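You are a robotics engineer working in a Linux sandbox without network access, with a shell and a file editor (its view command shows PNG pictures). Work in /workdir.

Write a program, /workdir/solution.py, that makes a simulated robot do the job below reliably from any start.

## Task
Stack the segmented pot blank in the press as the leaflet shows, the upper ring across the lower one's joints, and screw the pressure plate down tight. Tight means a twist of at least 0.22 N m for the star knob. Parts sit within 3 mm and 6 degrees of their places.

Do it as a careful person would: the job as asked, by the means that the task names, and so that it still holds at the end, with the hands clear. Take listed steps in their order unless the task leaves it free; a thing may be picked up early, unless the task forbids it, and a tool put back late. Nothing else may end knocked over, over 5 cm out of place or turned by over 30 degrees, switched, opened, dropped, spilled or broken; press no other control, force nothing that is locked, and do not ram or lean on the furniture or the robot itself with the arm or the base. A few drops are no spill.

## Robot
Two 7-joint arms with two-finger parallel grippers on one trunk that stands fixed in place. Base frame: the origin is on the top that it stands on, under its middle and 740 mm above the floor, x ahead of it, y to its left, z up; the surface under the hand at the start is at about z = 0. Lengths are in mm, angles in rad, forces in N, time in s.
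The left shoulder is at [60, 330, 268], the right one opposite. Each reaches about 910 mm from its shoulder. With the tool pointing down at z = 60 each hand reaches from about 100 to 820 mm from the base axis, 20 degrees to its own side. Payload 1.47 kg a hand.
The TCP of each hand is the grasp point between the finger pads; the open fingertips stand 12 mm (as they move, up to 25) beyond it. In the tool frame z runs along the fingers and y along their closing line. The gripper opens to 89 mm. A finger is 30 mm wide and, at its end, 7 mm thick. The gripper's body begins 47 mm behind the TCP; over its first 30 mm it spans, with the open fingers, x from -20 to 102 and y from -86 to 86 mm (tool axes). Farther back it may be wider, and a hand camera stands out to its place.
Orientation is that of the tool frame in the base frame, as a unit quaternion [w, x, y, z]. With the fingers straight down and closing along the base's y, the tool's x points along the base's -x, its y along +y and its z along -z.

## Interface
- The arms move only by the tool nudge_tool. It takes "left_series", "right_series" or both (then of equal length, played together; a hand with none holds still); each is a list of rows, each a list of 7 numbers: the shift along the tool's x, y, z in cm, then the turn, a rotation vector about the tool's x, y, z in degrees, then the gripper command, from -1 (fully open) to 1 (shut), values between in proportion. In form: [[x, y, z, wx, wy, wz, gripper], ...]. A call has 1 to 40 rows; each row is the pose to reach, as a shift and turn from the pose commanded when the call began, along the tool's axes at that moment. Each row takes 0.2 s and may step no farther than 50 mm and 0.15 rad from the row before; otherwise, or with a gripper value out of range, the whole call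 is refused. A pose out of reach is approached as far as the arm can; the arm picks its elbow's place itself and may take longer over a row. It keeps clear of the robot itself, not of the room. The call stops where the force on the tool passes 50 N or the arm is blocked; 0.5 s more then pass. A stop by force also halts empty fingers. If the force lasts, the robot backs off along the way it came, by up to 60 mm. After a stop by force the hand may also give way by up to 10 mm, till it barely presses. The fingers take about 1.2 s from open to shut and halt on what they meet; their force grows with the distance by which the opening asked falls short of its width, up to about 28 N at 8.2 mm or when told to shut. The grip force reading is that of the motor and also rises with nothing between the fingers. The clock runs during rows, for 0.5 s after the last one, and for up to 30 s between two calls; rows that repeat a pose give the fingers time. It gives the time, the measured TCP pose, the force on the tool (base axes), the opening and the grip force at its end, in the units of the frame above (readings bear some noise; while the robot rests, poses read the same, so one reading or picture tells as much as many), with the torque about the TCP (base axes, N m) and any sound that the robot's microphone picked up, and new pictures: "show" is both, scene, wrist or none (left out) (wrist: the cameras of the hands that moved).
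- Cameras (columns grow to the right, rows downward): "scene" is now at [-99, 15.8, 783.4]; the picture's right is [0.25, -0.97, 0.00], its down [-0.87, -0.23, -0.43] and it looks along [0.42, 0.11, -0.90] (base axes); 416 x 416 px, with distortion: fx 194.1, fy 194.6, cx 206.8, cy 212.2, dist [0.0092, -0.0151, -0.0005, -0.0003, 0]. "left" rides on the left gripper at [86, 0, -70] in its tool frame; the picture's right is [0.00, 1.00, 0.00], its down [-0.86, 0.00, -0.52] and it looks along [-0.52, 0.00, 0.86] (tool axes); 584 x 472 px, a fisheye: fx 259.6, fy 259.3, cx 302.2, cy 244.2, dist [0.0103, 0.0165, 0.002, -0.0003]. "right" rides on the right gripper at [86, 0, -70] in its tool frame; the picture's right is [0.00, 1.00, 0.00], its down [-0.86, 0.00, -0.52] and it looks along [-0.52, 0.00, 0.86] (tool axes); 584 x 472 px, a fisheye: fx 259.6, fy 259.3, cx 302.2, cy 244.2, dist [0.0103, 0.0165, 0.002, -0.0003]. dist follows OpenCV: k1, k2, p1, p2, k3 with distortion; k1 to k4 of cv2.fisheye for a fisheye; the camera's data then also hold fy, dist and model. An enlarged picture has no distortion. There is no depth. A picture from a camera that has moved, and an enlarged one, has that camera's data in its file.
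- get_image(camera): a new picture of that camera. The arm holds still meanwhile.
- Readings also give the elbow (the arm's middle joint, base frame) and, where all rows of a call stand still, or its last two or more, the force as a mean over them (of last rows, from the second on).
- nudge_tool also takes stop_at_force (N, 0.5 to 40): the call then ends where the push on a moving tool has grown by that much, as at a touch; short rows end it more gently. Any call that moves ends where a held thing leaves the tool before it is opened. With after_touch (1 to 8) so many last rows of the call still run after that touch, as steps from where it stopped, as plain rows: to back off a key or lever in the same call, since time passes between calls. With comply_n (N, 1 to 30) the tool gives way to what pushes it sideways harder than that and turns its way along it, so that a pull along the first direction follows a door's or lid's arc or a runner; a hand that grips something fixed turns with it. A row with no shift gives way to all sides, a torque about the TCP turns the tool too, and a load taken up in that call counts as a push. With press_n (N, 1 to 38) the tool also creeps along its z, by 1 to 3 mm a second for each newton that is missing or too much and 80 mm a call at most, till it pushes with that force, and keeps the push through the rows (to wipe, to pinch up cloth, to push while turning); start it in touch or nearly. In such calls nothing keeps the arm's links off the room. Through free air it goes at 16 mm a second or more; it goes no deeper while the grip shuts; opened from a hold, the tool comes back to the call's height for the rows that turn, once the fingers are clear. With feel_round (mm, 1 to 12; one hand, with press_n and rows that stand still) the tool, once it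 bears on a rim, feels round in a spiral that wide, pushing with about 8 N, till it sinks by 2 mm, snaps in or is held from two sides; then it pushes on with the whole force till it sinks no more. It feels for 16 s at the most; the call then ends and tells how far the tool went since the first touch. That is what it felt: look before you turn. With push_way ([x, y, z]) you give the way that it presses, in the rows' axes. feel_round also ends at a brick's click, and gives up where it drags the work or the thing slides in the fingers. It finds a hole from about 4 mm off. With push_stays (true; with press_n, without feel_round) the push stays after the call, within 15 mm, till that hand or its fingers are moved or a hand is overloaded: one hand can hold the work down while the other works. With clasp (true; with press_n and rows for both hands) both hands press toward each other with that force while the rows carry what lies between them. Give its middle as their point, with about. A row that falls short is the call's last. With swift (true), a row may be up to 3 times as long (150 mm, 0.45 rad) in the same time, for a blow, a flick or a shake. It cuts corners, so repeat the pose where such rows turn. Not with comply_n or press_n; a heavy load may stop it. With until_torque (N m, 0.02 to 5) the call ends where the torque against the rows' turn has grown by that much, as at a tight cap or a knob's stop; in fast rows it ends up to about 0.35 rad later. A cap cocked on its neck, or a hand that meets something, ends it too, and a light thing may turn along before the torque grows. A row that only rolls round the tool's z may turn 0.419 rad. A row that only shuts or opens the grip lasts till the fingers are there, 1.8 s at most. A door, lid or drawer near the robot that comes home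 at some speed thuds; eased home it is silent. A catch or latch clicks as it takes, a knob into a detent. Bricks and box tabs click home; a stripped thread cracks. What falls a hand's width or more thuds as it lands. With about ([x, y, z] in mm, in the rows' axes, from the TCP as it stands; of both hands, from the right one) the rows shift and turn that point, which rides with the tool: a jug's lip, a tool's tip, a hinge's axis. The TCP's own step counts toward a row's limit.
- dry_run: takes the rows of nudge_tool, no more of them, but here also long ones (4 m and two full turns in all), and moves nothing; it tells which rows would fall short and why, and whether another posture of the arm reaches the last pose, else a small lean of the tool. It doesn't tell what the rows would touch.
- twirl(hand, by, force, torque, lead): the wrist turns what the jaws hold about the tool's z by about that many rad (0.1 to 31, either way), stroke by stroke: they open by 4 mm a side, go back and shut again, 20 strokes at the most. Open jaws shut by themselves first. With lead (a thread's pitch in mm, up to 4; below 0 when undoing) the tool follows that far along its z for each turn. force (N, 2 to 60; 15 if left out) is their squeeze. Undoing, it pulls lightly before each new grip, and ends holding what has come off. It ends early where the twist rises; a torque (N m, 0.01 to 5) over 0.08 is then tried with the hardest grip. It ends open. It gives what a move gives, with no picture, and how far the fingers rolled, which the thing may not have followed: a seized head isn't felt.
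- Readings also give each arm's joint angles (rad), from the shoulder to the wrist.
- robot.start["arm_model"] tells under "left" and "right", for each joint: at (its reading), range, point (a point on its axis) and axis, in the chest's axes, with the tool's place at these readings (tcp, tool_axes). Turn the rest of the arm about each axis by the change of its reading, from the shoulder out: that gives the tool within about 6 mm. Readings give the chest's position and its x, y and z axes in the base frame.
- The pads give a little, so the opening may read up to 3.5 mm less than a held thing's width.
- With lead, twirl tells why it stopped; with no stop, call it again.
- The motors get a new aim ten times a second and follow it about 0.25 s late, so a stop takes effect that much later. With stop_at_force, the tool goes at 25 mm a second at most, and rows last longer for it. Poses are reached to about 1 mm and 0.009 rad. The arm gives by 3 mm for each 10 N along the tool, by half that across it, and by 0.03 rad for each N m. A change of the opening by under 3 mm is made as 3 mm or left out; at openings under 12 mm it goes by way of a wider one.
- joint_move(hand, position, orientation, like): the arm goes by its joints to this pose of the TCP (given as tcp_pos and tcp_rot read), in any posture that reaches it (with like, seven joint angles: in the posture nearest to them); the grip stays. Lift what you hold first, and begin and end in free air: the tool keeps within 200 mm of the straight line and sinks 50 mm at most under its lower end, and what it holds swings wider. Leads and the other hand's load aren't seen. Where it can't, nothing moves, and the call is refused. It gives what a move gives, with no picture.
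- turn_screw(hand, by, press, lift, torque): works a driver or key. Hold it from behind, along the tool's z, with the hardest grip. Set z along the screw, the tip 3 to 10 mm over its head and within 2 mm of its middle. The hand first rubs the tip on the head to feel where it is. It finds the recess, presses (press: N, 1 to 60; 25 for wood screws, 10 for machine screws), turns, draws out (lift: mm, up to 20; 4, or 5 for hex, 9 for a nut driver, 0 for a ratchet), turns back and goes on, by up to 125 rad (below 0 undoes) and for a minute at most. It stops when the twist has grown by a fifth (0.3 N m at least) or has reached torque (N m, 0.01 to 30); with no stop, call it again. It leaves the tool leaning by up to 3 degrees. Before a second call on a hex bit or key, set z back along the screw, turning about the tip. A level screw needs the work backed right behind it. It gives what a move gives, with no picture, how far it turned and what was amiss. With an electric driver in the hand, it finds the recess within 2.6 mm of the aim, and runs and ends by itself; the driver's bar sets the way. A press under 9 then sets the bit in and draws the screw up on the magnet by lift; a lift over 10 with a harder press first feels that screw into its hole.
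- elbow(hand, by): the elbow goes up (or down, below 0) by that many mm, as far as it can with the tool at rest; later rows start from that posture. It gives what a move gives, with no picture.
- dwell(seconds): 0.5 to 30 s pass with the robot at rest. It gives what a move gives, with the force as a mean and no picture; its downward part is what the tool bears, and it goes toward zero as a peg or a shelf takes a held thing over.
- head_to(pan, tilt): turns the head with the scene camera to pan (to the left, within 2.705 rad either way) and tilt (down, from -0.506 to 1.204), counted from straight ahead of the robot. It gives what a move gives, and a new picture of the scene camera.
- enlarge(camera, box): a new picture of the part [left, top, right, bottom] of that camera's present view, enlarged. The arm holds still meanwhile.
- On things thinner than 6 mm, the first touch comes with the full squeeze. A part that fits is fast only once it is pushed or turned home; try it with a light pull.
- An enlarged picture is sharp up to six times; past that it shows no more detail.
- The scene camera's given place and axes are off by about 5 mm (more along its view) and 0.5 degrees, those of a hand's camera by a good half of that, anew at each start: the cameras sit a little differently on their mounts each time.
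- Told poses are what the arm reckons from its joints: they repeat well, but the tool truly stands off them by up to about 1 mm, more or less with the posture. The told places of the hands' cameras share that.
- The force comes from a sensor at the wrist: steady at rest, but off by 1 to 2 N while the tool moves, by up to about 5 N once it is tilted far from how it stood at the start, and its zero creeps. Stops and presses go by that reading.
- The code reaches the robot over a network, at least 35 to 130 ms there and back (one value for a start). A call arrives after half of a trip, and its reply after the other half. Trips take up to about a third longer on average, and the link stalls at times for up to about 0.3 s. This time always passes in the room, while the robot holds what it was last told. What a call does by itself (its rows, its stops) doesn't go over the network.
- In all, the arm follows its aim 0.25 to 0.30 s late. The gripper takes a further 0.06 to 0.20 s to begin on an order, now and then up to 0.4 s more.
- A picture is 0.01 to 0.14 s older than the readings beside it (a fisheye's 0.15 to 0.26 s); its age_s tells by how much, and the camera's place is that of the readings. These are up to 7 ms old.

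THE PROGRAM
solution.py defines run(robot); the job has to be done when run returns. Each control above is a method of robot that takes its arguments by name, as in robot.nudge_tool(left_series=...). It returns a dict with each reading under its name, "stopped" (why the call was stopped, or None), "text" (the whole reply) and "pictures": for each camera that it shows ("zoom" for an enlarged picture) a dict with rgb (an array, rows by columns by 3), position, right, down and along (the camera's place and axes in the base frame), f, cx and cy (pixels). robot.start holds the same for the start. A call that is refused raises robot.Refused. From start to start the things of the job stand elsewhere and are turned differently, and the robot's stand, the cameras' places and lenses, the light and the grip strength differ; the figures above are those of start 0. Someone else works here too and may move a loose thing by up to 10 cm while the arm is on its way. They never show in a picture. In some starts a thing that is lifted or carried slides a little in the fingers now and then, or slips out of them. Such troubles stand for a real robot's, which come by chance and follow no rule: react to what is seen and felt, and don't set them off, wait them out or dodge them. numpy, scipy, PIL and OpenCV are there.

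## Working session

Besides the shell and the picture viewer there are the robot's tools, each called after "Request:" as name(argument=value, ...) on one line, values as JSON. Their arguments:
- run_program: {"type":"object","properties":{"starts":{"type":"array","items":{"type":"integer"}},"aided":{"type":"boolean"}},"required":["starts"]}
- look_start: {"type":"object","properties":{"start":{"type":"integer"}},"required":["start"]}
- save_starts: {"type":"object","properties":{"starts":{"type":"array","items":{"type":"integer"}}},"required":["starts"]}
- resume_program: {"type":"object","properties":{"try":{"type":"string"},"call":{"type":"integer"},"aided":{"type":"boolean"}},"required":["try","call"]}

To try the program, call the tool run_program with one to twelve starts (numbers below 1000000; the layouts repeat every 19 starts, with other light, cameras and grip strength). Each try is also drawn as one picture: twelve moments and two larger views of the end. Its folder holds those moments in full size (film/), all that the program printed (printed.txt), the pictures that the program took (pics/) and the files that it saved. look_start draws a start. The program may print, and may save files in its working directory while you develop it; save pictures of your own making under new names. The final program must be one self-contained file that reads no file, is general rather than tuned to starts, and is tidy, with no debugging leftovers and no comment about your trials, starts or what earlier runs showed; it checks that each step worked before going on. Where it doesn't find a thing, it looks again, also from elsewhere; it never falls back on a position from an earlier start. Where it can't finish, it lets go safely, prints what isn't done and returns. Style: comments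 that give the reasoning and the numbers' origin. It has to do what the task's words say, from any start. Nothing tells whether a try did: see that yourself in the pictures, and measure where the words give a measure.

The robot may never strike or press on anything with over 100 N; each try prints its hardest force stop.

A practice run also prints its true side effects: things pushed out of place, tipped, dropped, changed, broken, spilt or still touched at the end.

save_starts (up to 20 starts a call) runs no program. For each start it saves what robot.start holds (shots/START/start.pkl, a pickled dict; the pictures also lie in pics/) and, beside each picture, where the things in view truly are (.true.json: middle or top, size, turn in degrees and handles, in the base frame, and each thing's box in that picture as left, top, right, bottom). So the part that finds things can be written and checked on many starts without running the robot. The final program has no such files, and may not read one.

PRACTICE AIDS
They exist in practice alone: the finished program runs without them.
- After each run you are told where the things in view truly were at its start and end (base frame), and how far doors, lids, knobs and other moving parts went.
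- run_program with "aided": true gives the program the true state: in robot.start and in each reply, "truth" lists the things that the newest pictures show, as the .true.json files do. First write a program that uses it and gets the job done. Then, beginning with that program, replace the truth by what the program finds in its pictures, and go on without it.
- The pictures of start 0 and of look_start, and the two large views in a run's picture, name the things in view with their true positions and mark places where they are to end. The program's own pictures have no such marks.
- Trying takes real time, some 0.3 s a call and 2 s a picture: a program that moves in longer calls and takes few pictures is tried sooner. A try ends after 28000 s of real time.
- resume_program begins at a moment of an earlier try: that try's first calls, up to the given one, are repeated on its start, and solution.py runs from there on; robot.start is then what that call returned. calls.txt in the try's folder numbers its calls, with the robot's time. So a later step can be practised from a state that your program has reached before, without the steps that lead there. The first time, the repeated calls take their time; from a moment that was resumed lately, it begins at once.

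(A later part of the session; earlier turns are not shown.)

```bash
cd /workdir; cat src/20_vision.py src/30_arm.py
```

```text
# ------------------------------------------------------------------------------------------------
# Seeing
# ------------------------------------------------------------------------------------------------
# A colour is told by three logs of ratios to the green bench's, which takes out the camera's cast
# and the light: red over green, blue over green, and green alone. Shade moves the last one most,
# so it counts less.
COLOURS = {"walnut": (0.41, -0.04, -0.2), "maple": (0.32, -0.16, 0.7), "padauk": (0.87, -0.06, -0.25),
           "plate": (0.38, -0.26, 0.4), "knob": (0.19, 0.1, -0.4)}
COLOUR_WEIGHTS = np.array([1.0, 1.0, 0.3])
LEVEL_SPREADS = (5, 5, 1e-3, 1e-5, 1e-5, 0.1)       # for fit_edges: a thing that lies flat at a known height
FIELD_OF_VIEW = 1.0         # the fisheye's picture fades out this far off its axis


def project(lens, frame, points):
    """Pixels of points for a camera at this frame, by the lens data that come with a picture."""
    local = (np.asarray(points, float) - frame[:3, 3]) @ frame[:3, :3]
    flat = local[..., :2]
    if lens.get("model") == "fisheye":
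        off_axis = norm(flat) + 1e-9
        angle = np.arctan2(off_axis, local[..., 2])
        flat = flat * (angle * np.polyval([*lens["dist"][::-1], 1], angle ** 2) / off_axis)[..., None]
    else:
        flat = flat / np.maximum(local[..., 2:], 1.0)
    return flat * [lens["f"], lens.get("fy", lens["f"])] + [lens["cx"], lens["cy"]]


def hand_solids(tcp, opening):
    """What of the hand stands in its camera's view, with 1.5 mm to spare."""
    tip = tip_length(opening) + 1.5
    inner = opening / 2 - 1.5
    finger = Prism(np.array([[inner, -60], [inner + 35, -60], [inner + 10, tip], [inner, tip]]), -16.5, 16.5, SIDEWAYS)
    body = Prism(rectangle(-20, 36, -70, 70), -130, -45)
    return [solid.moved(tcp) for solid in (finger, finger.moved(level_pose(0, 0, 0, np.pi)), body)]


class View:
    """A picture from a hand's camera, with where that camera truly was."""

    def __init__(self, picture, mount, hand):
        axes = Rotation.from_matrix(np.c_[picture["right"], picture["down"], picture["along"]]).as_matrix()
        self.lens, self.told, self.mount, self.hand = picture, pose(picture["position"], axes), mount, hand
        self.smooth = cv2.GaussianBlur(picture["rgb"].astype(np.float32), (0, 0), 1.0)
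        self.roots = np.sqrt(self.smooth)       # has about the same grain in the dark as in the light

    @property
    def frame(self):
        return self.told @ self.mount

    @property
    def eye(self):
        return self.frame[:3, 3]

    def pixels(self, points):
        return project(self.lens, self.frame, points)

    def sample(self, image, points):
        pixels = self.pixels(points).astype(np.float32)
        flat = pixels.reshape(len(pixels), -1, 2)
        values = cv2.remap(image, flat[..., 0], flat[..., 1], cv2.INTER_LINEAR, borderMode=cv2.BORDER_REPLICATE)
        return values.reshape(pixels.shape[:-1] + image.shape[2:])

    def point_at(self, pixel, z):
        """Where the line of sight through a fisheye's pixel meets that height."""
        lens = self.lens
        flat = (pixel - [lens["cx"], lens["cy"]]) / [lens["f"], lens["fy"]]
        angle = norm(flat)
        for _ in range(4):
            angle = norm(flat) / np.polyval([*lens["dist"][::-1], 1], min(angle, 1.5) ** 2)
        ray = self.frame[:3, :3] @ np.r_[unit(flat) * np.sin(angle), np.cos(angle)]
        return self.eye + ray * (z - self.eye[2]) / min(ray[2], -1e-3)

    def shows(self, points, solids=()):
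        pixels, size = self.pixels(points), self.smooth.shape[1::-1]
        shown = ((pixels > 3) & (pixels < np.subtract(size, 4))).all(1)
        shown &= unit(points - self.eye) @ self.frame[:3, 2] > np.cos(FIELD_OF_VIEW)
        for solid in [*self.hand, *solids]:
            shown &= ~solid.hides(self.eye, points, 0.4)
        return shown

    @cached_property
    def colours(self):
        """The picture as ratios to the bench, which is the least red of all that is lit."""
        red, green, blue = np.moveaxis(np.log(self.smooth + 4), 2, 0)
        logs = np.dstack([red - green, blue - green, green])
        lit = logs[green > np.log(30)]
        return logs - np.median(lit[lit[:, 0] < np.percentile(lit[:, 0], 6) + 0.1], axis=0)

    def cover(self, solids, margin):
        """A mask of the pixels that the solids take up, widened by that many pixels."""
        mask = np.zeros(self.smooth.shape[:2], np.uint8)
        for solid in solids:
            corners = solid.corners()
            between = np.linspace(corners, np.roll(corners, 1, axis=0), 8).reshape(-1, 3)   # lines bend in a fisheye
            if (unit(between - self.eye) @ self.frame[:3, 2]).min() > -0.3:
                hull = cv2.convexHull(np.round(self.pixels(between)).astype(np.int32))
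                cv2.fillConvexPoly(mask, hull, 1)
                cv2.polylines(mask, [hull], True, 1, 2 * margin + 1)
        return mask > 0

    def edge_planes(self, points, directions, reach):
        """Looks for an edge within reach across each point; gives its plane of sight and contrast."""
        across = unit(np.cross(points - self.eye, directions))
        pixel = norm(points - self.eye) / self.lens["f"]            # in mm, at each point
        reach = np.maximum(reach, 2 * pixel)
        steps = np.linspace(-1, 1, 2 * int(np.clip((reach / pixel).max() * 1.5, 4, 30)) + 1)
        offsets = reach[:, None] * steps
        line = points[:, None] + offsets[..., None] * across[:, None]
        half = (across * pixel[:, None])[:, None]
        jumps = sum(self.sample(self.roots, place + half) - self.sample(self.roots, place - half)
                    for place in (line + 0.8 * i * directions[:, None] for i in (-1, 0, 1))) / 3
        jumps = norm(jumps)
        best = np.clip((jumps * np.exp(-0.5 * steps ** 2)).argmax(1), 1, len(steps) - 2)
        rows = np.arange(len(points))
        before, peak, after = (jumps[rows, best + i] for i in (-1, 0, 1))
        between = np.clip(0.5 * (before - after) / np.minimum(before - 2 * peak + after, -1e-6), -1, 1)
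        found = points + (offsets[rows, best] + between * reach * (steps[1] - steps[0]))[:, None] * across
        return unit(np.cross(found - self.eye, directions)), np.where(peak >= np.maximum(before, after), peak, 0.0)


def fit_edges(views, shape, guess, spreads, reaches, solids=(), mount_spreads=(1e-6,) * 6):
    """Moves a shape until its edges lie on those in the pictures.

    The spreads tell how far the guess may be off, along and about its own axes; with those of the
    mount, the camera's seat on the hand is fitted too. The edges are looked for within each of the
    reaches in turn. Gives the frame, and the share of the edges in sight that were found in place.
    """
    frame, moved, share = guess, np.zeros(12), 0.0
    stiffness = np.diag(1 / np.r_[spreads, mount_spreads] ** 2)
    for reach in reaches:
        sights, in_sight = [], 0
        for view in views:
            edges = shape.edges[view.shows(apply(frame, shape.edges[:, :3]), [*shape.at(frame), *solids])]
            in_sight += len(edges)
            if len(edges):
                normals, contrast = view.edge_planes(apply(frame, edges[:, :3]), edges[:, 3:] @ frame[:3, :3].T, reach)
                clear = contrast > 0.2          # a few times the grain
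                sights.append((view, edges[clear, :3], normals[clear] @ view.frame[:3, :3]))
        if sum(len(points) for _, points, _ in sights) < 12:
            return frame, 0.0
        for _ in range(5):
            errors, rates = [], []
            for view, points, normals in sights:
                to_camera = inverse(view.frame) @ frame
                seen, own_normals = apply(to_camera, points), normals @ to_camera[:3, :3]
                errors.append((seen * normals).sum(1))
                rates.append(np.c_[own_normals, np.cross(points, own_normals), -normals, np.cross(normals, seen)])
            errors, rates = np.concatenate(errors), np.vstack(rates)
            # Wrong edges count less and less; neighbouring points err alike, hence the 1 mm each.
            weighed = rates.T / (1 + (errors / (0.3 * reach)) ** 2)
            step = -np.linalg.solve(weighed @ rates + stiffness, weighed @ errors + stiffness @ moved)
            moved += step
            frame = frame @ pose(step[:3], turn(step[3:6]))
            for view in views:
                view.mount = view.mount @ pose(step[6:9], turn(step[9:]))
        share = (np.abs(errors) < 0.8).sum() / in_sight
    return frame, share


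def blobs(mask):
    """The outlines, in pixels, of the mask's patches that are about convex."""
    mask = cv2.morphologyEx(mask.astype(np.uint8), cv2.MORPH_OPEN, np.ones((3, 3), np.uint8))
    for contour in cv2.findContours(mask, cv2.RETR_EXTERNAL, cv2.CHAIN_APPROX_SIMPLE)[0]:
        if cv2.contourArea(contour) > max(40, 0.7 * cv2.contourArea(cv2.convexHull(contour))):
            yield contour[:, 0].astype(float)


def match_outline(view, outline, shape, floor=0.0):
    """The frame at which a shape best makes that outline, and the misfit in mm.

    Two convex outlines are compared by how far they reach in each direction. A shift and an even
    swelling, which blur makes, are taken out of the difference; the rest is the misfit.
    """
    ways = circle(1.0, 24)
    basis = np.c_[ways, np.ones(len(ways))]
    spans = (outline @ ways.T).max(0) + 0.5
    centre = np.linalg.lstsq(basis, spans, rcond=None)[0][:2]
    half_height = shape.solids[0].top / 2
    middle = view.point_at(centre, floor + half_height)
    pixel = norm(middle - view.eye) / view.lens["f"]
    corners = np.vstack([solid.corners() for solid in shape.solids if solid.top < ROD_TOP])
    frames = np.array([level_pose(*middle[:2], floor, yaw) @ rest
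                       for rest in shape.rests for yaw in np.arange(0, shape.period, np.radians(3))])
    placed = np.einsum("njk,ck->ncj", frames[:, :3, :3], corners) + frames[:, None, :3, 3]
    differences = spans - (view.pixels(placed) @ ways.T).max(1)
    fits = differences @ np.linalg.pinv(basis).T
    fits[:, 2] = np.clip(fits[:, 2], -0.5, 1.5)
    misfits = np.sqrt(((differences - fits @ basis.T) ** 2).mean(1)) * pixel
    misfits *= np.where(frames[:, 2, 2] > 0.9, 1.0, 1.3)        # lying flat is much the likeliest
    best = misfits.argmin()
    return shifted(frames[best], view.point_at(centre + fits[best, :2], middle[2]) - middle), misfits[best]


def is_wood(colours):
    red, blue, _ = np.moveaxis(colours, -1, 0)
    return (red > 0.2) & (blue < 0.4 * red - 0.08)      # warm: white and grey things have more blue


def colour_name(colour, names):
    return min(names, key=lambda name: norm((colour - COLOURS[name]) * COLOUR_WEIGHTS))


def top_colour(view, part, solids=()):
    """The colour where the middle of a part's upper face should be; None if that is out of sight."""
    x, y = np.meshgrid(np.linspace(-16, 16, 9), (-5, 0, 5))
    points = part.middle + np.outer(x, part.frame[:3, 0]) + np.outer(y, np.cross(UP, part.frame[:3, 0]))
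    points[:, 2] += part.shape.solids[-1].top / 2
    points = points[view.shows(points, solids)]
    return np.median(view.sample(view.colours, points), axis=0) if len(points) > 8 else None


def find_parts(view, hidden):
    """The loose parts that a whole fisheye picture shows on the bench, outside the hidden solids."""
    red, blue, green = np.moveaxis(view.colours, 2, 0)
    free = ~view.cover(hidden, 1)
    wood, bright = is_wood(view.colours), green > 0.2
    grey = red + blue + 0.25 * np.clip(-green, 0, 0.6) > 0.2
    # Parts that touch make one patch, so each colour is tried by itself as well. Glare bleaches
    # maple and lightens the knob, so wider masks follow the narrow ones.
    tries = [(wood, PLATE), (wood & bright, PLATE), (wood, SEGMENT), (wood & (red > 0.6), SEGMENT),
             (wood & (red < 0.6) & ~bright, SEGMENT), (wood & bright, SEGMENT), (red > 0.15, SEGMENT),
             (grey & ~wood & (green < -0.05), KNOB), (grey & ~wood & (green < 0.4), KNOB)]
    parts = []
    for mask, shape in tries:
        for outline in blobs(mask & free):
            frame, misfit = match_outline(view, outline, shape)
            pixel = norm(frame[:3, 3] - view.eye) / view.lens["f"]
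            corners = shape.solids[0].moved(frame).corners()
            if misfit > 1.3 + 0.7 * pixel or pixel > 3 or view.shows(corners).mean() < 0.75:
                continue
            name = "plate" if shape is PLATE else "knob"
            if shape is SEGMENT:
                colour = top_colour(view, Part(WOODS[0], frame))
                name = None if colour is None or colour[1] > 0.05 else colour_name(colour, WOODS)     # not white
            part = Part(name, frame, misfit + pixel)
            if name and not any(part.overlaps(other) for other in parts):
                parts.append(part)
    return parts


def find_pattern(views, region, z, is_thing, regions, yaws):
    """Where on a level plane a thing meets the bench as a pattern says, and how well (up to 1).

    The pattern is a function of x and y in the thing's frame that gives the region that has to
    show the thing and the region that has to show the bench.
    """
    cell = 3.0
    xs, ys = np.arange(*region[:2], cell), np.arange(*region[2:], cell)
    points = np.dstack([*np.meshgrid(xs, ys), np.full((len(ys), len(xs)), z)])
    votes = np.zeros(points.shape[:2])
    for view in views:
        colours = view.sample(view.colours, points)
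        near = unit(view.eye - points)[..., 2] > 0.5        # flat sights are coarse and often blocked
        votes += (1.0 * is_thing(colours) - (np.abs(colours[..., 0]) < 0.1)) * near * view.shows(
            points.reshape(-1, 3)).reshape(votes.shape)
    x, y = np.meshgrid(np.arange(-45, 46) * cell, np.arange(-85, 86) * cell)
    found = []
    for yaw in np.radians(yaws):
        thing, bench = regions(x * np.cos(yaw) + y * np.sin(yaw), y * np.cos(yaw) - x * np.sin(yaw))
        kernel = (1.0 * thing - bench) / (thing.sum() + bench.sum())
        scores = cv2.filter2D(np.clip(votes, -1, 1), -1, kernel, borderType=cv2.BORDER_CONSTANT)
        found.append((level_pose(*points.reshape(-1, 3)[scores.argmax(), :2], 0, yaw), scores.max()))
    return max(found, key=lambda entry: entry[1])


def find_press(views):
    """The press's frame: the board by its outline, then its quarter turn by the labels' colours."""
    def rim(x, y):
        out = np.maximum(np.abs(x), np.abs(y)) - BOARD_HALF
        return (out < 0) & (out > -15), (out > 0) & (out < 15)

    frame, score = find_pattern(views, (50, 700, -750, 750), BOARD_TOP, is_wood, rim, np.arange(-45, 45, 3))
    if score < 0.4:
        return None
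    corners = PRESS.solids[0].moved(frame).corners()
    view = max(views, key=lambda view: view.shows(corners).mean() - norm(view.eye - frame[:3, 3]) / 1000)
    frame = fit_edges([view], PRESS, frame, LEVEL_SPREADS, (8, 5))[0]
    spots = np.array([[apply(level_pose(0, 0, BOARD_TOP, i * np.pi / 3), (RING_RADIUS + x, y, 0))
                       for x in (-4, 4) for y in (-12, -4, 4, 12)] for i in range(6)])
    turns = [frame @ level_pose(0, 0, 0, quarter * np.pi / 2) for quarter in range(4)]
    misfits = [norm((np.median(view.sample(view.colours, apply(turned, spots)), axis=1)
                     - [COLOURS[wood] for wood in WOODS * 2]) * COLOUR_WEIGHTS).mean() for turned in turns]
    return turns[np.argmin(misfits)] if min(misfits) < 0.25 else None


def find_leaflet(views, press):
    """The leaflet's frame, by the line behind the press where the green bench turns into paper."""
    def is_paper(colours):
        return (colours > (0.1, -0.04, 0.0)).all(-1)

    def foot(x, y):
        margin = (x > 0) & (x < 8)          # the blank strip under the drawings
        beside = np.abs(y) - LEAFLET_HALF
        return margin & (beside < 0), (x < 0) & (x > -8) & (beside < 0) | margin & (beside > 0) & (beside < 40)

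    x, y = press[:2, 3]
    frame, score = find_pattern(views, (x + 90, x + 340, y - 450, y + 450), 0, is_paper, foot, np.arange(-10, 11))
    return frame if score > 0.5 else None
# ------------------------------------------------------------------------------------------------
# The arm's kinematics and its bulk
# ------------------------------------------------------------------------------------------------
# Balls that cover the links, read off pictures of the arm: the link's number, the middle (from the
# shoulder, with all joints at zero and the arm upright) and the radius. The left arm is the
# mirror image.
LINK_BALLS = np.array([
    (0, 0, 0, -262, 62), (0, -65, 0, -240, 35), (0, 0, 0, -215, 48), (0, 0, 0, -175, 48),
    (0, 0, 0, -135, 48), (0, 0, 0, -95, 48), (0, 0, 0, -55, 48),
    (1, 0, 0, 0, 50), (1, 0, 45, 0, 48),
    (2, 0, 92, 0, 46), (2, 0, 88, 55, 44), (2, 0, 68, 110, 48), (2, 0, 15, 150, 52),
    (3, 0, 0, 205, 45), (3, 20, 0, 255, 48), (3, 52, -10, 293, 48),
    (4, 52, -72, 293, 44), (4, 25, -68, 345, 42), (4, 0, -38, 400, 44), (4, -25, 0, 450, 42),
    (5, -25, 0, 500, 38), (5, -25, 0, 545, 36), (5, -25, 0, 590, 36), (5, -25, 0, 635, 40),
    (6, -25, 30, 635, 38), (6, -65, 25, 640, 40), (6, -101, 0, 640, 44), (6, -101, 0, 690, 42)], float)

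# The same for the gripper, in the tool frame: its body, the camera with its shroud, and one
# finger with its linkage, whose y counts from the pad's face.
BODY_BALLS = np.array([
    (0, 0, -140, 42), (0, 14, -105, 39), (0, -14, -105, 39), (0, 30, -70, 23), (0, -30, -70, 23),
    (30, 25, -72, 25), (30, -25, -72, 25), (55, 0, -85, 34), (82, 0, -80, 24)], float)
FINGER_BALLS = np.array([
    (11, 4, 20, 5), (-11, 4, 20, 5), (0, 5, 19, 6), (0, 7, 5, 9), (0, 8, -15, 12), (0, 25, -33, 11),
    (0, 42, -45, 10)], float)


def tip_length(opening):
    """How far the fingertips stand beyond the TCP: they swing on an arc, from 25 mm to 12 mm."""
    return 25 - 13 * ((opening - 14) / 75) ** 2


def hand_balls(opening):
    finger = FINGER_BALLS + [0, opening / 2, 0, 0] + np.outer(FINGER_BALLS[:, 2] > -20, [0, 0, tip_length(opening) - 25, 0])
    return np.vstack([BODY_BALLS, finger, finger * [1, -1, 1, 1]])


def ball_gaps(a, a_radii, b, b_radii):
    """The least gap between two sets of balls, for each of many postures."""
    squares = (a ** 2).sum(-1)[..., :, None] + (b ** 2).sum(-1)[..., None, :] - 2 * a @ np.swapaxes(b, -1, -2)
    return (np.sqrt(np.maximum(squares, 0.0)) - a_radii[:, None] - b_radii).min((-1, -2))


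class Kinematics:
    """One arm's chain, worked out for many postures (rows of seven joint angles) at once."""

    def __init__(self, start, hand):
        model = start["arm_model"][hand]
        chest = pose(start["chest position"], np.array(start["chest axes"]).T)
        self.limits = np.array(model["range"])
        self.points = apply(chest, model["point"])
        self.axes = unit(np.array(model["axis"]) @ chest[:3, :3].T)
        self.shoulder = self.points[0].copy()
        self.sense = np.sign(self.axes[0, 2])       # the left arm's roll joints count the other way
        # Refer everything to the posture with all joints at zero.
        to_zero = self.links(-np.array([model["at"]]))[0]
        self.tool = to_zero[7] @ chest @ pose(model["tcp"], Rotation.from_matrix(
            np.array(model["tool_axes"]).T).as_matrix())
        self.points = np.array([apply(link, point) for link, point in zip(to_zero, self.points)])
        self.axes = np.array([link[:3, :3] @ axis for link, axis in zip(to_zero, self.axes)])

    def links(self, postures):
        frames = np.tile(np.eye(4), (len(postures), 8, 1, 1))
        for i, (point, axis) in enumerate(zip(self.points, self.axes)):
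            cross = np.cross(np.eye(3), axis)
            angles = postures[:, i, None, None]
            step = frames[:, i + 1]
            step[:, :3, :3] += np.sin(angles) * cross + (1 - np.cos(angles)) * (cross @ cross)
            step[:, :3, 3] = point - step[:, :3, :3] @ point
            frames[:, i + 1] = frames[:, i] @ step
        return frames

    def tool_poses(self, postures):
        return self.links(postures)[:, 7] @ self.tool

    def solve(self, goals, postures, rounds=30):
        """Damped least squares from the given postures; also tells which of them got there."""
        postures = np.array(postures, float)
        goals = np.broadcast_to(goals, (len(postures), 4, 4))
        for _ in range(rounds):
            links = self.links(postures)
            tools = links[:, 7] @ self.tool
            axes = np.einsum("nijk,ik->nij", links[:, :7, :3, :3], self.axes)
            points = np.einsum("nijk,ik->nij", links[:, :7, :3, :3], self.points) + links[:, :7, :3, 3]
            twist = Rotation.from_matrix(goals[:, :3, :3] @ np.swapaxes(tools[:, :3, :3], 1, 2)).as_rotvec()
            errors = np.c_[(goals[:, :3, 3] - tools[:, :3, 3]) / 300, twist]    # 300 mm weigh as 1 rad
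            if np.abs(errors).max() < 1e-4:
                break
            rates = np.concatenate([np.cross(axes, tools[:, None, :3, 3] - points) / 300, axes], axis=2)
            square = np.swapaxes(rates, 1, 2) @ rates + 1e-3 * np.eye(6)
            steps = (rates @ np.linalg.solve(square, errors[..., None]))[..., 0]
            postures += steps * np.minimum(1, 0.5 / (np.abs(steps).max(1, keepdims=True) + 1e-9))
            postures[:, ::2] = wrap(postures[:, ::2])
        return postures, (np.abs(errors).max(1) < 1e-3) & (self.slack(postures) > 0)

    def slack(self, postures):
        """How far each posture is from its nearest joint limit."""
        return np.minimum(postures - self.limits[:, 0], self.limits[:, 1] - postures).min(-1)

    def seeds(self, goal):
        """Postures to search from: the elbow up or swung aside, the wrist plain or rolled over."""
        towards = azimuth(goal[:3, 3] - self.shoulder)
        wrist = towards - azimuth(goal[:3, 0])
        seeds = [(towards - swing, tip, swing, 2.0, roll, 0.9, wrist + roll)
                 for swing, tip in ((0, 0.1), (0.6, 0.6), (-0.6, 0.6), (1.2, 0.9), (-1.2, 0.9),
                                    (1.0, -0.6), (-1.0, -0.6))
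                 for roll in (0, 1.2, -1.2, 2.5, -2.5)]
        seeds = np.array(seeds)
        seeds[:, ::2] = wrap(self.sense * seeds[:, ::2])
        return seeds

    def balls(self, postures, in_tool):
        """Middles and radii of the links' balls and then of those given in the tool frame."""
        links = self.links(postures)
        numbers = np.r_[LINK_BALLS[:, 0].astype(int), np.full(len(in_tool), 7)]
        middles = np.vstack([LINK_BALLS[:, 1:4] * [1, self.sense, 1] + self.shoulder,
                             apply(self.tool, in_tool[:, :3])])
        frames = links[:, numbers]
        middles = np.einsum("nbjk,bk->nbj", frames[..., :3, :3], middles) + frames[..., :3, 3]
        return middles, np.r_[LINK_BALLS[:, 4], in_tool[:, 3]], numbers


# The head's mast: its foot, and the bar that leans back from there.
MAST_BALLS = np.array([(0, 0, 0, 45)] + [(15 - 0.265 * z, 0, 55 + z, 27) for z in range(0, 680, 35)], float)


def own_clearance(middles, radii, numbers):
    """The gap between the far end of an arm and its near end, for each posture."""
    gaps = [ball_gaps(middles[:, far], radii[far], middles[:, near], radii[near])
            for far, near in ((numbers >= 5, numbers <= 2), (numbers == 7, (numbers == 3) | (numbers == 4)),
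                              (numbers == 4, numbers <= 1))]
    return np.min(gaps, axis=0)
```

```bash
cd /workdir; cat src/40_motion.py src/50_plan.py
```

```text
# ------------------------------------------------------------------------------------------------
# Moving an arm
# ------------------------------------------------------------------------------------------------
FULL_OPENING = 88.8
TOUCH = 4.0         # twice what the force reading is off by while the tool moves
NO_LOAD = np.zeros((0, 4))
CAMERA_IN_TOOL = pose((86, 0, -70), np.array([[0, -0.8557, -0.5175], [1, 0, 0], [0, -0.5175, 0.8557]]))

# Upper arm upright, shoulder housing turned backwards, forearm out to the arm's own side: the
# least in the way of the other arm, with the hand higher than anything on the bench.
PARKED = np.array([-2.5, 0.04, 1.3, 1.65, 0.0, 1.7, 0.0])


def camera_at(place, side, lean):
    """The tool's pose that puts its camera at this place."""
    tool = pose(axes=tool_axes(side, lean))
    return shifted(tool, place - (tool @ CAMERA_IN_TOOL)[:3, 3])


class Arm:
    """One arm: its readings, the pose that it was last told, and its ways to move."""

    def __init__(self, rig, hand):
        self.rig, self.hand = rig, hand
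        self.kinematics = Kinematics(rig.robot.start, hand)
        self.read(rig.robot.start)
        self.aim = self.tcp.copy()
        self.asked_opening = FULL_OPENING
        self.load = NO_LOAD                 # balls, in the tool frame, that cover what it holds
        self.mount = np.eye(4)              # where its camera truly sits, from where it is told to
        self.press = None                   # the press as this arm sees it, its own small errors included
        self.parked = False
        self.lens = rig.robot.start["pictures"][hand]
        self.random = np.random.default_rng(0)

    def read(self, reply):
        w, x, y, z = reply[self.hand + "_tcp_rot"]
        self.tcp = pose(reply[self.hand + "_tcp_pos"], Rotation.from_quat([x, y, z, w]).as_matrix())
        self.posture = np.array(reply[self.hand + "_joint angles"])
        self.opening = reply[self.hand + "_gripper_width"]
        self.force = np.array(reply[self.hand + "_ft_force"])

    @property
    def other(self):
        return self.rig.arms["left" if self.hand == "right" else "right"]

    # Room ---------------------------------------------------------------------------------------
    def clearances(self, postures, in_tool, solids, other_posture, pads=True):
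        """For each posture, the gap to the robot itself and the gap to the things in the room."""
        middles, radii, numbers = self.kinematics.balls(postures, in_tool)
        others, other_radii, _ = self.other.kinematics.balls(other_posture[None], hand_balls(FULL_OPENING))
        moving = numbers >= 2
        to_robot = np.minimum(own_clearance(middles, radii, numbers), ball_gaps(
            middles[:, moving], radii[moving],
            np.vstack([others[0], MAST_BALLS[:, :3]]), np.r_[other_radii, MAST_BALLS[:, 3]]))
        counted = np.r_[LINK_BALLS[:, 0] >= 3, pads | (in_tool[:, 2] < -20)]
        middles, radii = middles[:, counted], radii[counted]
        to_room = middles[..., 2].copy()
        for solid in solids:
            low = middles[..., 2] - radii < solid.corners()[:, 2].max() + 40
            to_room[low] = np.minimum(to_room[low], solid.distance(middles[low]))
        return to_robot, (to_room - radii).min(1)

    def postures_for(self, poses, opening, solids, pads=True):
        """The postures at the first pose from which the tool can go on through the other poses.

        They come as (cost, posture), cheapest first, with the other arm taken to be parked. The
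        controller keeps some 20 mm from the robot's body, so the cost rises steeply as the gap
        between the balls shrinks towards that. The pads may be left out where they are meant to
        come close to things.
        """
        kinematics = self.kinematics
        postures = np.vstack([kinematics.seeds(poses[-1]), self.posture])
        costs = np.zeros(len(postures))
        for number, goal in enumerate(poses[::-1]):
            solved, reached = kinematics.solve(goal, postures)
            if number:
                reached &= np.abs(solved - postures).max(1) < 1.0
            postures, costs = solved[reached], costs[reached]
            if not len(postures):
                return []
            to_robot, to_room = self.clearances(postures, hand_balls(opening), solids, PARKED, pads)
            slack = kinematics.slack(postures)
            costs = np.maximum(costs, 0.25 * np.maximum(0, 45 - to_robot) + 0.1 * np.maximum(0, 25 - to_room)
                               + 20 * np.maximum(0, 0.25 - slack) + 5 * np.maximum(0, 0.7 - postures[:, 3]))
            fine = (to_robot > 8) & (to_room > 6) & (slack > 0.04)
            postures, costs = postures[fine], costs[fine]
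            if not len(postures):
                return []
        # Plain postures are best: the elbow up, the wrist not rolled over.
        costs += 0.8 * np.abs(postures[:, 2]) + 0.6 * np.abs(postures[:, 4])
        return [(costs[i], postures[i]) for i in np.argsort(costs)]

    def gaps_now(self, postures):
        in_tool = np.vstack([hand_balls(self.opening), self.load])
        return self.clearances(postures, in_tool, self.rig.solids(), self.other.posture)

    # Long moves, by the joints --------------------------------------------------------------------
    def leg_is_clear(self, start, end, needed):
        count = int(np.max(np.abs(end - start) * [30, 30, 20, 20, 10, 10, 6])) + 2   # steps of about 20 mm
        gaps = self.gaps_now(np.linspace(start, end, count))
        return all(gap.min() >= least for gap, least in zip(gaps, needed))

    def route(self, goal, direct):
        """Postures to pass through on a clear way to the goal: straight, or by one or two more."""
        start = self.posture
        needed = [min(want, gap.min() - 3) for want, gap in zip((28, 18), self.gaps_now(np.array([start, goal])))]
        if direct and self.leg_is_clear(start, goal, needed):
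            return [goal]
        routes = []
        for rise in (50, 100, 160, 250):
            ends = np.array([start, goal, (start + goal) / 2])
            raised, reached = self.kinematics.solve(shifted(self.kinematics.tool_poses(ends), rise * UP), ends)
            routes += [[raised[i] for i in pick] for pick in ([0], [1], [2], [0, 1]) if reached[pick].all()]
        spread = 0.3 + 0.25 * np.abs(goal - start)
        for _ in range(150):
            ends = [start + (goal - start) * self.random.uniform(low, low + 0.5) for low in (0, 0.5)]
            routes.append([end + spread * self.random.normal(size=7) for end in ends][self.random.integers(2):])
        routes = [route for route in routes if self.kinematics.slack(np.array(route)).min() > 0.1]
        routes.sort(key=lambda route: norm(np.diff([start, *route, goal], axis=0) * [3, 3, 2, 2, 1, 1, 0.3]).sum()
                    + 0.5 * len(route))
        for route in routes if direct else routes[self.random.integers(1, 6):]:
            stops = [start, *route, goal]
            if all(self.leg_is_clear(a, b, needed) for a, b in zip(stops, stops[1:])):
                return stops[1:]
        raise Unreachable(f"the {self.hand} arm finds no clear way")

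    def joint_leg(self, posture):
        """One leg, halved until the tool keeps well within what joint_move allows it to stray."""
        path = self.kinematics.tool_poses(np.linspace(self.posture, posture, 12))
        places = path[:, :3, 3]
        strays = norm(places - np.linspace(places[0], places[-1], 12)).max()
        if strays > 130 or places[:, 2].min() < min(places[0, 2], places[-1, 2]) - 30:
            self.joint_leg((self.posture + posture) / 2)
            return self.joint_leg(posture)
        x, y, z, w = Rotation.from_matrix(path[-1, :3, :3]).as_quat().tolist()
        reply = self.rig.call("joint_move", hand=self.hand, position=places[-1].tolist(),
                              orientation=[w, x, y, z], like=posture.tolist())
        self.aim = self.tcp.copy() if reply["stopped"] else path[-1]
        if reply["stopped"]:
            raise Trouble(f"the {self.hand} arm was stopped on its way: {reply['stopped']}")

    def follow_route(self, posture):
        self.parked = False
        for attempt in range(4):
            try:
                for stop in self.route(posture, direct=attempt == 0):
                    self.joint_leg(stop)
                return
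            except self.rig.robot.Refused as refusal:
                reason = refusal
        raise Unreachable(f"the {self.hand} arm may not go there: {reason}")

    def park(self):
        if not self.parked:
            self.follow_route(PARKED)
            self.parked = True

    def travel(self, options):
        """Goes to the plainest of some (cost, posture) that is near at hand, the other arm parked."""
        if not options:
            raise Unreachable(f"the {self.hand} arm cannot reach a pose")
        self.other.park()
        self.follow_route(min(options, key=lambda option: option[0] + 0.3 * norm(option[1] - self.posture))[1])

    def travel_to(self, goal):
        self.travel(self.postures_for([goal], self.opening, self.rig.solids()))

    # Short moves, along straight lines ------------------------------------------------------------
    def rows(self, goal, step):
        shift = self.aim[:3, :3].T @ (goal[:3, 3] - self.aim[:3, 3])
        twist = turn_between(self.aim[:3, :3], goal[:3, :3])
        count = int(max(norm(shift) / step, norm(twist) / 0.12)) + 1
        grip = 1 - 2 * self.asked_opening / FULL_OPENING
        return [[*(shift * share / 10).tolist(), *np.degrees(twist * share).tolist(), grip]
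                for share in np.linspace(0, 1, min(count, 39) + 1)[1:]]

    def can_move(self, goal):
        reply = self.rig.robot.dry_run(**{self.hand + "_series": self.rows(goal, 30)})
        return "fall short" not in reply["text"]

    def move(self, goal, guard=None, step=30.0, **options):
        """Goes straight to the goal, or to a touch of that many N; tells whether it was stopped."""
        if guard:
            options["stop_at_force"] = guard
        reply = self.rig.call("nudge_tool", show="none", **{self.hand + "_series": self.rows(goal, step)}, **options)
        lost = reply["stopped"] or norm(self.tcp[:3, 3] - goal[:3, 3]) > 4
        # A stop leaves the commanded pose where the tool got to. The commanded axes are known
        # better than they read, unless the stop came in the middle of a turn.
        turned = norm(turn_between(self.tcp[:3, :3], goal[:3, :3])) > 0.02
        self.aim = pose(self.tcp[:3, 3], (self.tcp if turned else goal)[:3, :3]) if lost else goal.copy()
        return bool(lost)

    def shift(self, by, **options):
        return self.move(shifted(self.aim, by), **options)

    def feel(self, goal, step):
        """Goes to the goal unless something is in the way; tells whether something was.

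        A jerk of the arm can pass for a touch, so a touch counts when it comes again at one spot.
        """
        for _ in range(5):
            before = self.tcp[:3, 3]
            if not self.move(goal, guard=TOUCH, step=step):
                return False
            if norm(self.tcp[:3, 3] - before) < 1.5:
                break
        return True

    def settle(self, place, **options):
        """Takes out the joints' dead band (about 0.5 mm at the tool) with small level moves."""
        for _ in range(3):
            error = (place - self.tcp[:3, 3]) * [1, 1, 0]
            if norm(error) < 0.4 or self.shift(0.8 * error, **options):
                break

    def set_opening(self, opening):
        if opening != self.asked_opening:
            self.asked_opening = opening
            self.move(self.aim)

    # Seeing ---------------------------------------------------------------------------------------
    def look(self, points=None):
        """A picture from the hand's camera: all of its view, or enlarged round the given points."""
        self.rig.call("dwell", seconds=0.5)     # a picture is up to 0.26 s old, and the arm follows late
        if points is None:
            picture = self.rig.robot.get_image(camera=self.hand)["pictures"][self.hand]
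        else:
            pixels = project(self.lens, self.tcp @ CAMERA_IN_TOOL, points)
            height, width = self.lens["rgb"].shape[:2]
            low = np.clip(pixels.min(0), 0, [width - 40, height - 40])
            high = np.clip(pixels.max(0), low + 40, [width, height])
            picture = self.rig.robot.enlarge(camera=self.hand, box=[int(v) for v in (*low, *high)])["pictures"]["zoom"]
        return self.view(picture)

    def view(self, picture):
        return View(picture, self.mount, hand_solids(self.tcp, self.opening))


# ------------------------------------------------------------------------------------------------
# Places and grips
# ------------------------------------------------------------------------------------------------
HOVER = 60.0        # the hand looks at a part from this far above its grip, and carries it as high

# Over the lower ring the hand's knuckle and body would meet the rod, so the hand leans along the
# segment, towards the camera: the body is thin on the other side. 16 degrees leave some 5 mm.
LEAN = np.radians(16)
# A segment on its side tips back from 45 degrees on; at 57 the hand's knuckle would touch the bench.
TIP_BACK = np.radians(53)
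GRIP_DEPTH = 8.0    # of the fingertips on a segment; a leaning pad's lower corner goes 4 mm deeper


class Place:
    """Where a part belongs, in the press's frame, and the leans that the hand may have there."""

    def __init__(self, name, title, frame, leans):
        self.name, self.title, self.frame, self.leans = name, title, frame, leans
        self.outward = unit(frame[:3, 3] * [1, 1, 0])


def ring_places(upper):
    # The lower ring's channel sets its radius. The upper ring lies free, so it gets 0.7 mm more,
    # which opens each joint by as much and keeps a segment from nudging its neighbours.
    radius, leans = (RING_RADIUS + 0.7, (0.0, LEAN, -LEAN)) if upper else (RING_RADIUS, (LEAN,))
    return [Place(wood, f"{('first', 'second')[half]} {wood} segment of the {'upper' if upper else 'lower'} ring",
                  level_pose(0, 0, BOARD_TOP + upper * SEG_HEIGHT, number * np.pi / 3 + half * np.pi + upper * UPPER_TURN)
                  @ level_pose(radius, 0, 0, np.pi / 2), leans)
            for number, wood in enumerate(WOODS) for half in (0, 1)]


LOWER_RING, UPPER_RING = ring_places(False), ring_places(True)
PLATE_PLACE = Place("plate", "pressure plate", pose(UP * (BOARD_TOP + 2 * SEG_HEIGHT)), (0.0, LEAN, -LEAN))
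KNOB_PLACE = Place("knob", "star knob", shifted(PLATE_PLACE.frame, UP * HUB_TOP), (0.0,))


class Grip:
    """A hold from above: the tool's frame in the part's own, and the width between the pads.

    The side where the camera stands counts from the part's x; along shifts the pads that way.
    """

    def __init__(self, part, side, lean, along=0.0, depth=None):
        self.tag = (side, lean, along, depth)
        if part.shape is not SEGMENT:
            self.width, depth = (2 * HUB_RADIUS if part.shape is PLATE else KNOB_WIDTH), 13.0
        else:
            self.width = SEG_LENGTH if abs(np.sin(side)) > 0.5 else SEG_WIDTH if part.flat else SEG_HEIGHT
            depth = depth or GRIP_DEPTH
            # A leaning pad overhangs on one side. Set back by half of that, it takes up the least
            # room between the neighbours in the ring.
            along -= (depth + 15 * np.sin(abs(lean))) * np.tan(lean) / 2 if abs(lean) <= LEAN else 0.0
        side += azimuth(part.frame[:3, 0])
        axes = tool_axes(side, lean)
        top = part.solids()[-1].corners()[:, 2].max()
        tip = np.r_[part.middle[:2], top - depth] + along * heading(side)
        self.frame = inverse(part.frame) @ pose(tip - tip_length(self.width) * axes[:, 2], axes)


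def plain_grips(part, leans):
    """Grips on the middle of two opposite faces."""
    count = 2 if part.shape is SEGMENT else 6
    return [Grip(part, side, lean) for side in np.arange(count) * 2 * np.pi / count for lean in leans]


def awkward_grips(part):
    """Groups of grips, the best first, that will at least get a part out of a tight spot."""
    steep = np.radians([0, 30, -30, 45, -45])
    if part.shape is not SEGMENT:
        return [plain_grips(part, (0.0, LEAN, -LEAN, *steep[1:3]))]
    sides = [Grip(part, side, lean, along) for side in (0, np.pi) for lean in steep for along in (0, -15, 15)]
    if not part.flat:
        # A shallow grip leaves room under the lower finger when the segment is tipped back.
        return [[Grip(part, side, 0.0, 0.0, 6.0) for side in (0, np.pi)], sides]
    # Also by the two sharp ends, which lie on the long side; at last by the top 3 mm, over the board.
    ends = [Grip(part, side, 0.0, -np.sin(side) * out) for side in (np.pi / 2, -np.pi / 2) for out in (6, 18)]
    return [sides + ends, [Grip(part, side, 0.0, 0.0, 2.8) for side in (0, np.pi)]]


def on_bench(part, axes, x, y):
    """The part with these axes, its middle over that spot and its lowest point on the bench."""
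    there = Part(part.name, pose(axes=axes))
    there.frame = pose((x - there.middle[0], y - there.middle[1], -there.solids()[0].corners()[:, 2].min()), axes)
    return there


def pad_gap(tool, opening, solids):
    """The least gap between the two pads, which the balls cover too coarsely, and the solids."""
    heights = np.arange(0, 43, 6)
    points = np.array([(x, side * (opening / 2 + share * thick), tip_length(opening) - height)
                       for height, thick in zip(heights, np.interp(heights, (10, 42), (7, 15)))
                       for x in np.linspace(-15, 15, 7) for side in (-1, 1) for share in (0, 1)])
    points = apply(tool, points)
    return min([points[:, 2].min()] + [solid.distance(points).min() for solid in solids])


def widest_opening(width, tool, solids):
    """An opening at which the pads go down round a part and miss all else, or None."""
    for spare, gap in ((17, 4), (11, 2), (6, 1)):
        if min(pad_gap(tool, width + spare, solids), pad_gap(tool, width, solids)) > gap:
            return width + spare
    return None


def load_balls(part, grip):
    """Balls, in the tool frame, that cover a part held by this grip."""
    if part.shape is PLATE:
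        balls = np.c_[at_height(circle(50, 12), PLATE_THICK / 2), np.full(12, 19)]
    elif part.shape is KNOB:
        balls = np.array([[0, 0, KNOB_HEIGHT / 2, 24]])
    else:
        balls = np.array([[x, 0, SEG_HEIGHT / 2, 17] for x in (-24, 0, 24)])
    return np.c_[apply(inverse(grip), balls[:, :3]), balls[:, 3]]


def way_in(place, press, spin=0.0):
    """Frames of a part on its way: where the arm's long move ends, close above its place, in it."""
    seat = press @ place.frame @ level_pose(0, 0, 0, spin)
    outward = press[:3, :3] @ place.outward
    if place.name in WOODS:
        # From outside, as the knuckle can't pass over the rod; then 8 mm above the ring's top.
        return shifted(seat, 45 * outward + 55 * UP), shifted(seat, 4 * outward + (SEG_HEIGHT + 8) * UP), seat
    above = ROD_TOP - seat[2, 3]
    return shifted(seat, (above + 45) * UP), shifted(seat, (above + 8) * UP), seat


class Pick:
    """One way to take a part: the arm, the grip, the opening and the postures above the part."""

    def __init__(self, rig, arm, part, grip):
        self.arm, self.part, self.grip, self.tag = arm, part, grip, (arm.hand, *grip.tag)
        self.rest = turn_z(-azimuth(part.frame[:3, 0])) @ part.frame[:3, :3]       # which way up it lay
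        tool, solids = part.frame @ grip.frame, rig.solids(without=part, rod=False)
        self.opening = None if self.tag in part.failed else widest_opening(grip.width, tool, solids)
        self.postures = self.opening and arm.postures_for([shifted(tool, HOVER * UP), tool], self.opening, solids, False)
        self.cost = np.inf
        if self.postures:
            # Room for the pads is worth something, and so is not having to change arms.
            self.cost = self.postures[0][0] + 0.15 * (17 + grip.width - self.opening) + 0.5 * arm.parked
```

```bash
cd /workdir; cat src/60_bench.py dev/debug.py dev/build.sh dev/ed.py; ls runs/013_start6 runs/013_start6/film
```

```text
# ------------------------------------------------------------------------------------------------
# Knowing what lies where
# ------------------------------------------------------------------------------------------------
KIT_REACH = 620.0       # the kit lies round its press; farther off stand the things of other jobs

# Until the leaflet is found: the bench is taken as cluttered up to the rod's height, and its far
# half as tall as a leaflet.
UNKNOWN_BENCH = [Prism(rectangle(-100, 900, -1200, 1200), 0, ROD_TOP), Prism(rectangle(400, 900, -1200, 1200), 0, LEAFLET_TOP)]

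# Places for a hand's camera to look from, on its own side. It looks down and a little ahead, which
# shows some 700 mm of bench each way. The further ones show what the arms' bases and the press hide.
SURVEY = [(270, 130, 440), (270, 480, 440)]
FURTHER_SURVEY = [(200, 0, 400), (230, 600, 400), (340, 300, 420), (330, -60, 420)]


class Rig:
    """The robot, and what it knows of the bench."""

    def __init__(self, robot):
        self.robot = robot
        self.arms = {hand: Arm(self, hand) for hand in HANDS}
        self.press = self.leaflet = None
        self.loose = []         # the parts on the bench
        self.placed = {}        # the parts in the press, by their places
        self.span = None        # the stretch of bench, in y, that is known to hold only the kit

    def call(self, name, **arguments):
        reply = getattr(self.robot, name)(**arguments)
        for arm in self.arms.values():
            arm.read(reply)
        return reply

    def solids(self, without=None, rod=True):
        if self.leaflet is None:
            return UNKNOWN_BENCH
        solids = [LEAFLET.moved(self.leaflet), *PRESS.at(self.press)[:1 + rod]]
        for low, high in ((-1500, self.span[0]), (self.span[1], 1500)):
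            solids += [Prism(rectangle(100, 900, low, high), 0, ROD_TOP),
                       Prism(rectangle(self.leaflet[0, 3], 900, low, high), 0, LEAFLET_TOP)]
        return solids + [solid for part in [*self.loose, *self.placed.values()] if part is not without
                         for solid in part.solids()]

    def look_from(self, arm, place):
        """A wide picture from above; place counts y towards the arm's own side."""
        arm.set_opening(FULL_OPENING)
        arm.travel_to(camera_at(np.multiply(place, (1, np.sign(arm.kinematics.shoulder[1]), 1)), np.pi, -0.3))
        return arm.look()

    def survey(self):
        views = {arm: [arm.view(self.robot.start["pictures"][arm.hand])] for arm in self.arms.values()}
        press = leaflet = None
        for places in (SURVEY, FURTHER_SURVEY):
            for arm in self.arms.values():
                views[arm] += [self.look_from(arm, place) for place in places]
            seen = [view for own in views.values() for view in own]
            press = find_press(seen)
            leaflet = None if press is None else find_leaflet(seen, press)
            if leaflet is not None:
                break
        else:
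            raise Trouble("the press and its leaflet are not to be found")
        self.press, self.leaflet, self.span = press, leaflet, press[1, 3] + np.array([-400.0, 400.0])
        for arm in sorted(self.arms.values(), key=lambda arm: arm.parked):
            self.calibrate(arm)
            for view in views[arm]:
                view.mount = arm.mount
        measured = [arm.press for arm in self.arms.values() if arm.press is not None]
        if not measured:
            raise Trouble("neither camera can measure the press")
        self.press = measured[0]
        better = find_leaflet(seen, self.press)
        self.leaflet = leaflet if better is None else better
        for view in seen:
            self.take_in(view)

    def calibrate(self, arm):
        """Finds how the camera sits on the hand, and the press, from three sides of the press.

        The camera's errors turn with the hand while the press stays, which tells them apart. An
        arm that is too far off to manage that can still fetch parts nearer.
        """
        centre = self.press[:3, 3]
        away = azimuth(centre - arm.kinematics.shoulder)
        corners = PRESS.solids[0].moved(self.press @ np.diag([1.15, 1.15, 1, 1])).corners()
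        views = []
        for side in away + np.array([-2.0, 0.0, 2.0]):
            try:
                arm.travel_to(camera_at(centre + 125 * heading(side) + 275 * UP, side, 0.0))
                views.append(arm.look(corners))
            except Unreachable:
                continue
        if len(views) > 1:
            # The mount is told to be off by about 3 mm and 0.3 degrees.
            press, share = fit_edges(views, PRESS, self.press, LEVEL_SPREADS, (10, 6, 3, 2, 1.5),
                                     mount_spreads=(3, 3, 3, 0.006, 0.006, 0.006))
            debug("calibrated", arm.hand, len(views), press, share, views[0].mount)
            if share > 0.6:
                arm.press, arm.mount = press, views[0].mount

    def take_in(self, view):
        """Brings the list of loose parts up to date with a wide picture."""
        for part in list(self.loose):
            part.doubt += 0.2           # someone may have moved it since
            colour = top_colour(view, part, self.solids(without=part)[:3])
            if colour is not None and norm(part.middle - view.eye) < 550 and abs(colour[0]) < 0.06:
                self.loose.remove(part)         # bare bench
        for seen in find_parts(view, [*PRESS.at(self.press), LEAFLET.moved(self.leaflet)]):
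            twins = [part for part in self.loose if part.overlaps(seen)]
            if norm(seen.middle - self.press[:3, 3]) > KIT_REACH or any(twin.doubt < seen.doubt for twin in twins):
                continue
            known = next((twin for twin in twins if twin.name == seen.name), seen)
            if norm(known.middle - seen.middle) > 8:
                known.failed.clear()
            known.frame, known.doubt = seen.frame, seen.doubt
            self.loose = [part for part in self.loose if part not in twins] + [known]
            # A hand at a part reaches 130 mm beyond it.
            self.span = np.array([min(self.span[0], seen.middle[1] - 130), max(self.span[1], seen.middle[1] + 130)])

    def lying(self, name):
        return [part for part in self.loose if part.name == name]

    def search(self, name):
        """Looks all over the bench until a part of this name shows."""
        for place in SURVEY + FURTHER_SURVEY:
            for arm in sorted(self.arms.values(), key=lambda arm: arm.parked):
                try:
                    self.take_in(self.look_from(arm, place))
                except Unreachable:
                    continue
                if self.lying(name):
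                    return
        raise Trouble(f"no {name} is to be found on the bench")
def debug(*things):
    def show(t):
        if isinstance(t,np.ndarray) and t.shape==(4,4):
            return '(%.1f %.1f %.1f | %.1f %.1f %.1f)'%(*t[:3,3],*np.degrees(Rotation.from_matrix(t[:3,:3]).as_rotvec()))
        if isinstance(t,np.ndarray): return '['+' '.join('%.1f'%v for v in t.ravel())+']'
        if isinstance(t,(float,np.floating)): return '%.2f'%t
        if isinstance(t,(tuple,list)): return '<'+' '.join(show(v) for v in t)+'>'
        return str(t)
    with open('debug.txt','a') as f: f.write('%d '%CALLS[0]+' '.join(show(t) for t in things)+'\n')
CALLS=[0]
_call=Rig.call
def _counted(self,name,**kw):
    r=_call(self,name,**kw); CALLS[0]=r['t']
    if r['stopped']: debug('STOP',name,r['stopped'].split('; the comm')[0].replace('the force on the tool changed by as much as was asked','F'),len(kw.get('left_series') or kw.get('right_series') or []),*[(a.tcp[:3,3],a.force) for a in self.arms.values() if not a.parked])
    return r
Rig.call=_counted
_print=print
def print(*a): debug('PRINT',*a); _print(*a)
#!/bin/bash
# build.sh [extra files appended]
cd /workdir
python - "$@" <<'PY'
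import sys,glob
parts=[open(f).read().strip('\n') for f in sorted(glob.glob('src/[0-9]*.py'))]
text='\n\n\n'.join(parts)+'\n'
open('dev/sol.py','w').write(text)
text+=''.join('\n\n'+open(f).read() for f in sys.argv[1:])
compile(text,'solution.py','exec')
open('solution.py','w').write(text)
PY
def sub(f,*pairs):
    f='/workdir/src/'+f
    s=open(f).read()
    for a,b in pairs:
        assert a in s,(f,a)
        s=s.replace(a,b)
    open(f,'w').write(s)
def between(f,a,b,new):
    f='/workdir/src/'+f
    s=open(f).read(); i=s.index(a); j=len(s) if b is None else s.index(b,i)
    open(f,'w').write(s[:i]+new+s[j:])
runs/013_start6:
calls.txt
debug.txt
film
film.png
pics
printed.txt
solution.py

runs/013_start6/film:
00_0s.png
01_31s.png
02_68s.png
03_91s.png
04_117s.png
05_147s.png
06_208s.png
07_258s.png
08_323s.png
09_399s.png
10_550s.png
11_632s.png
```

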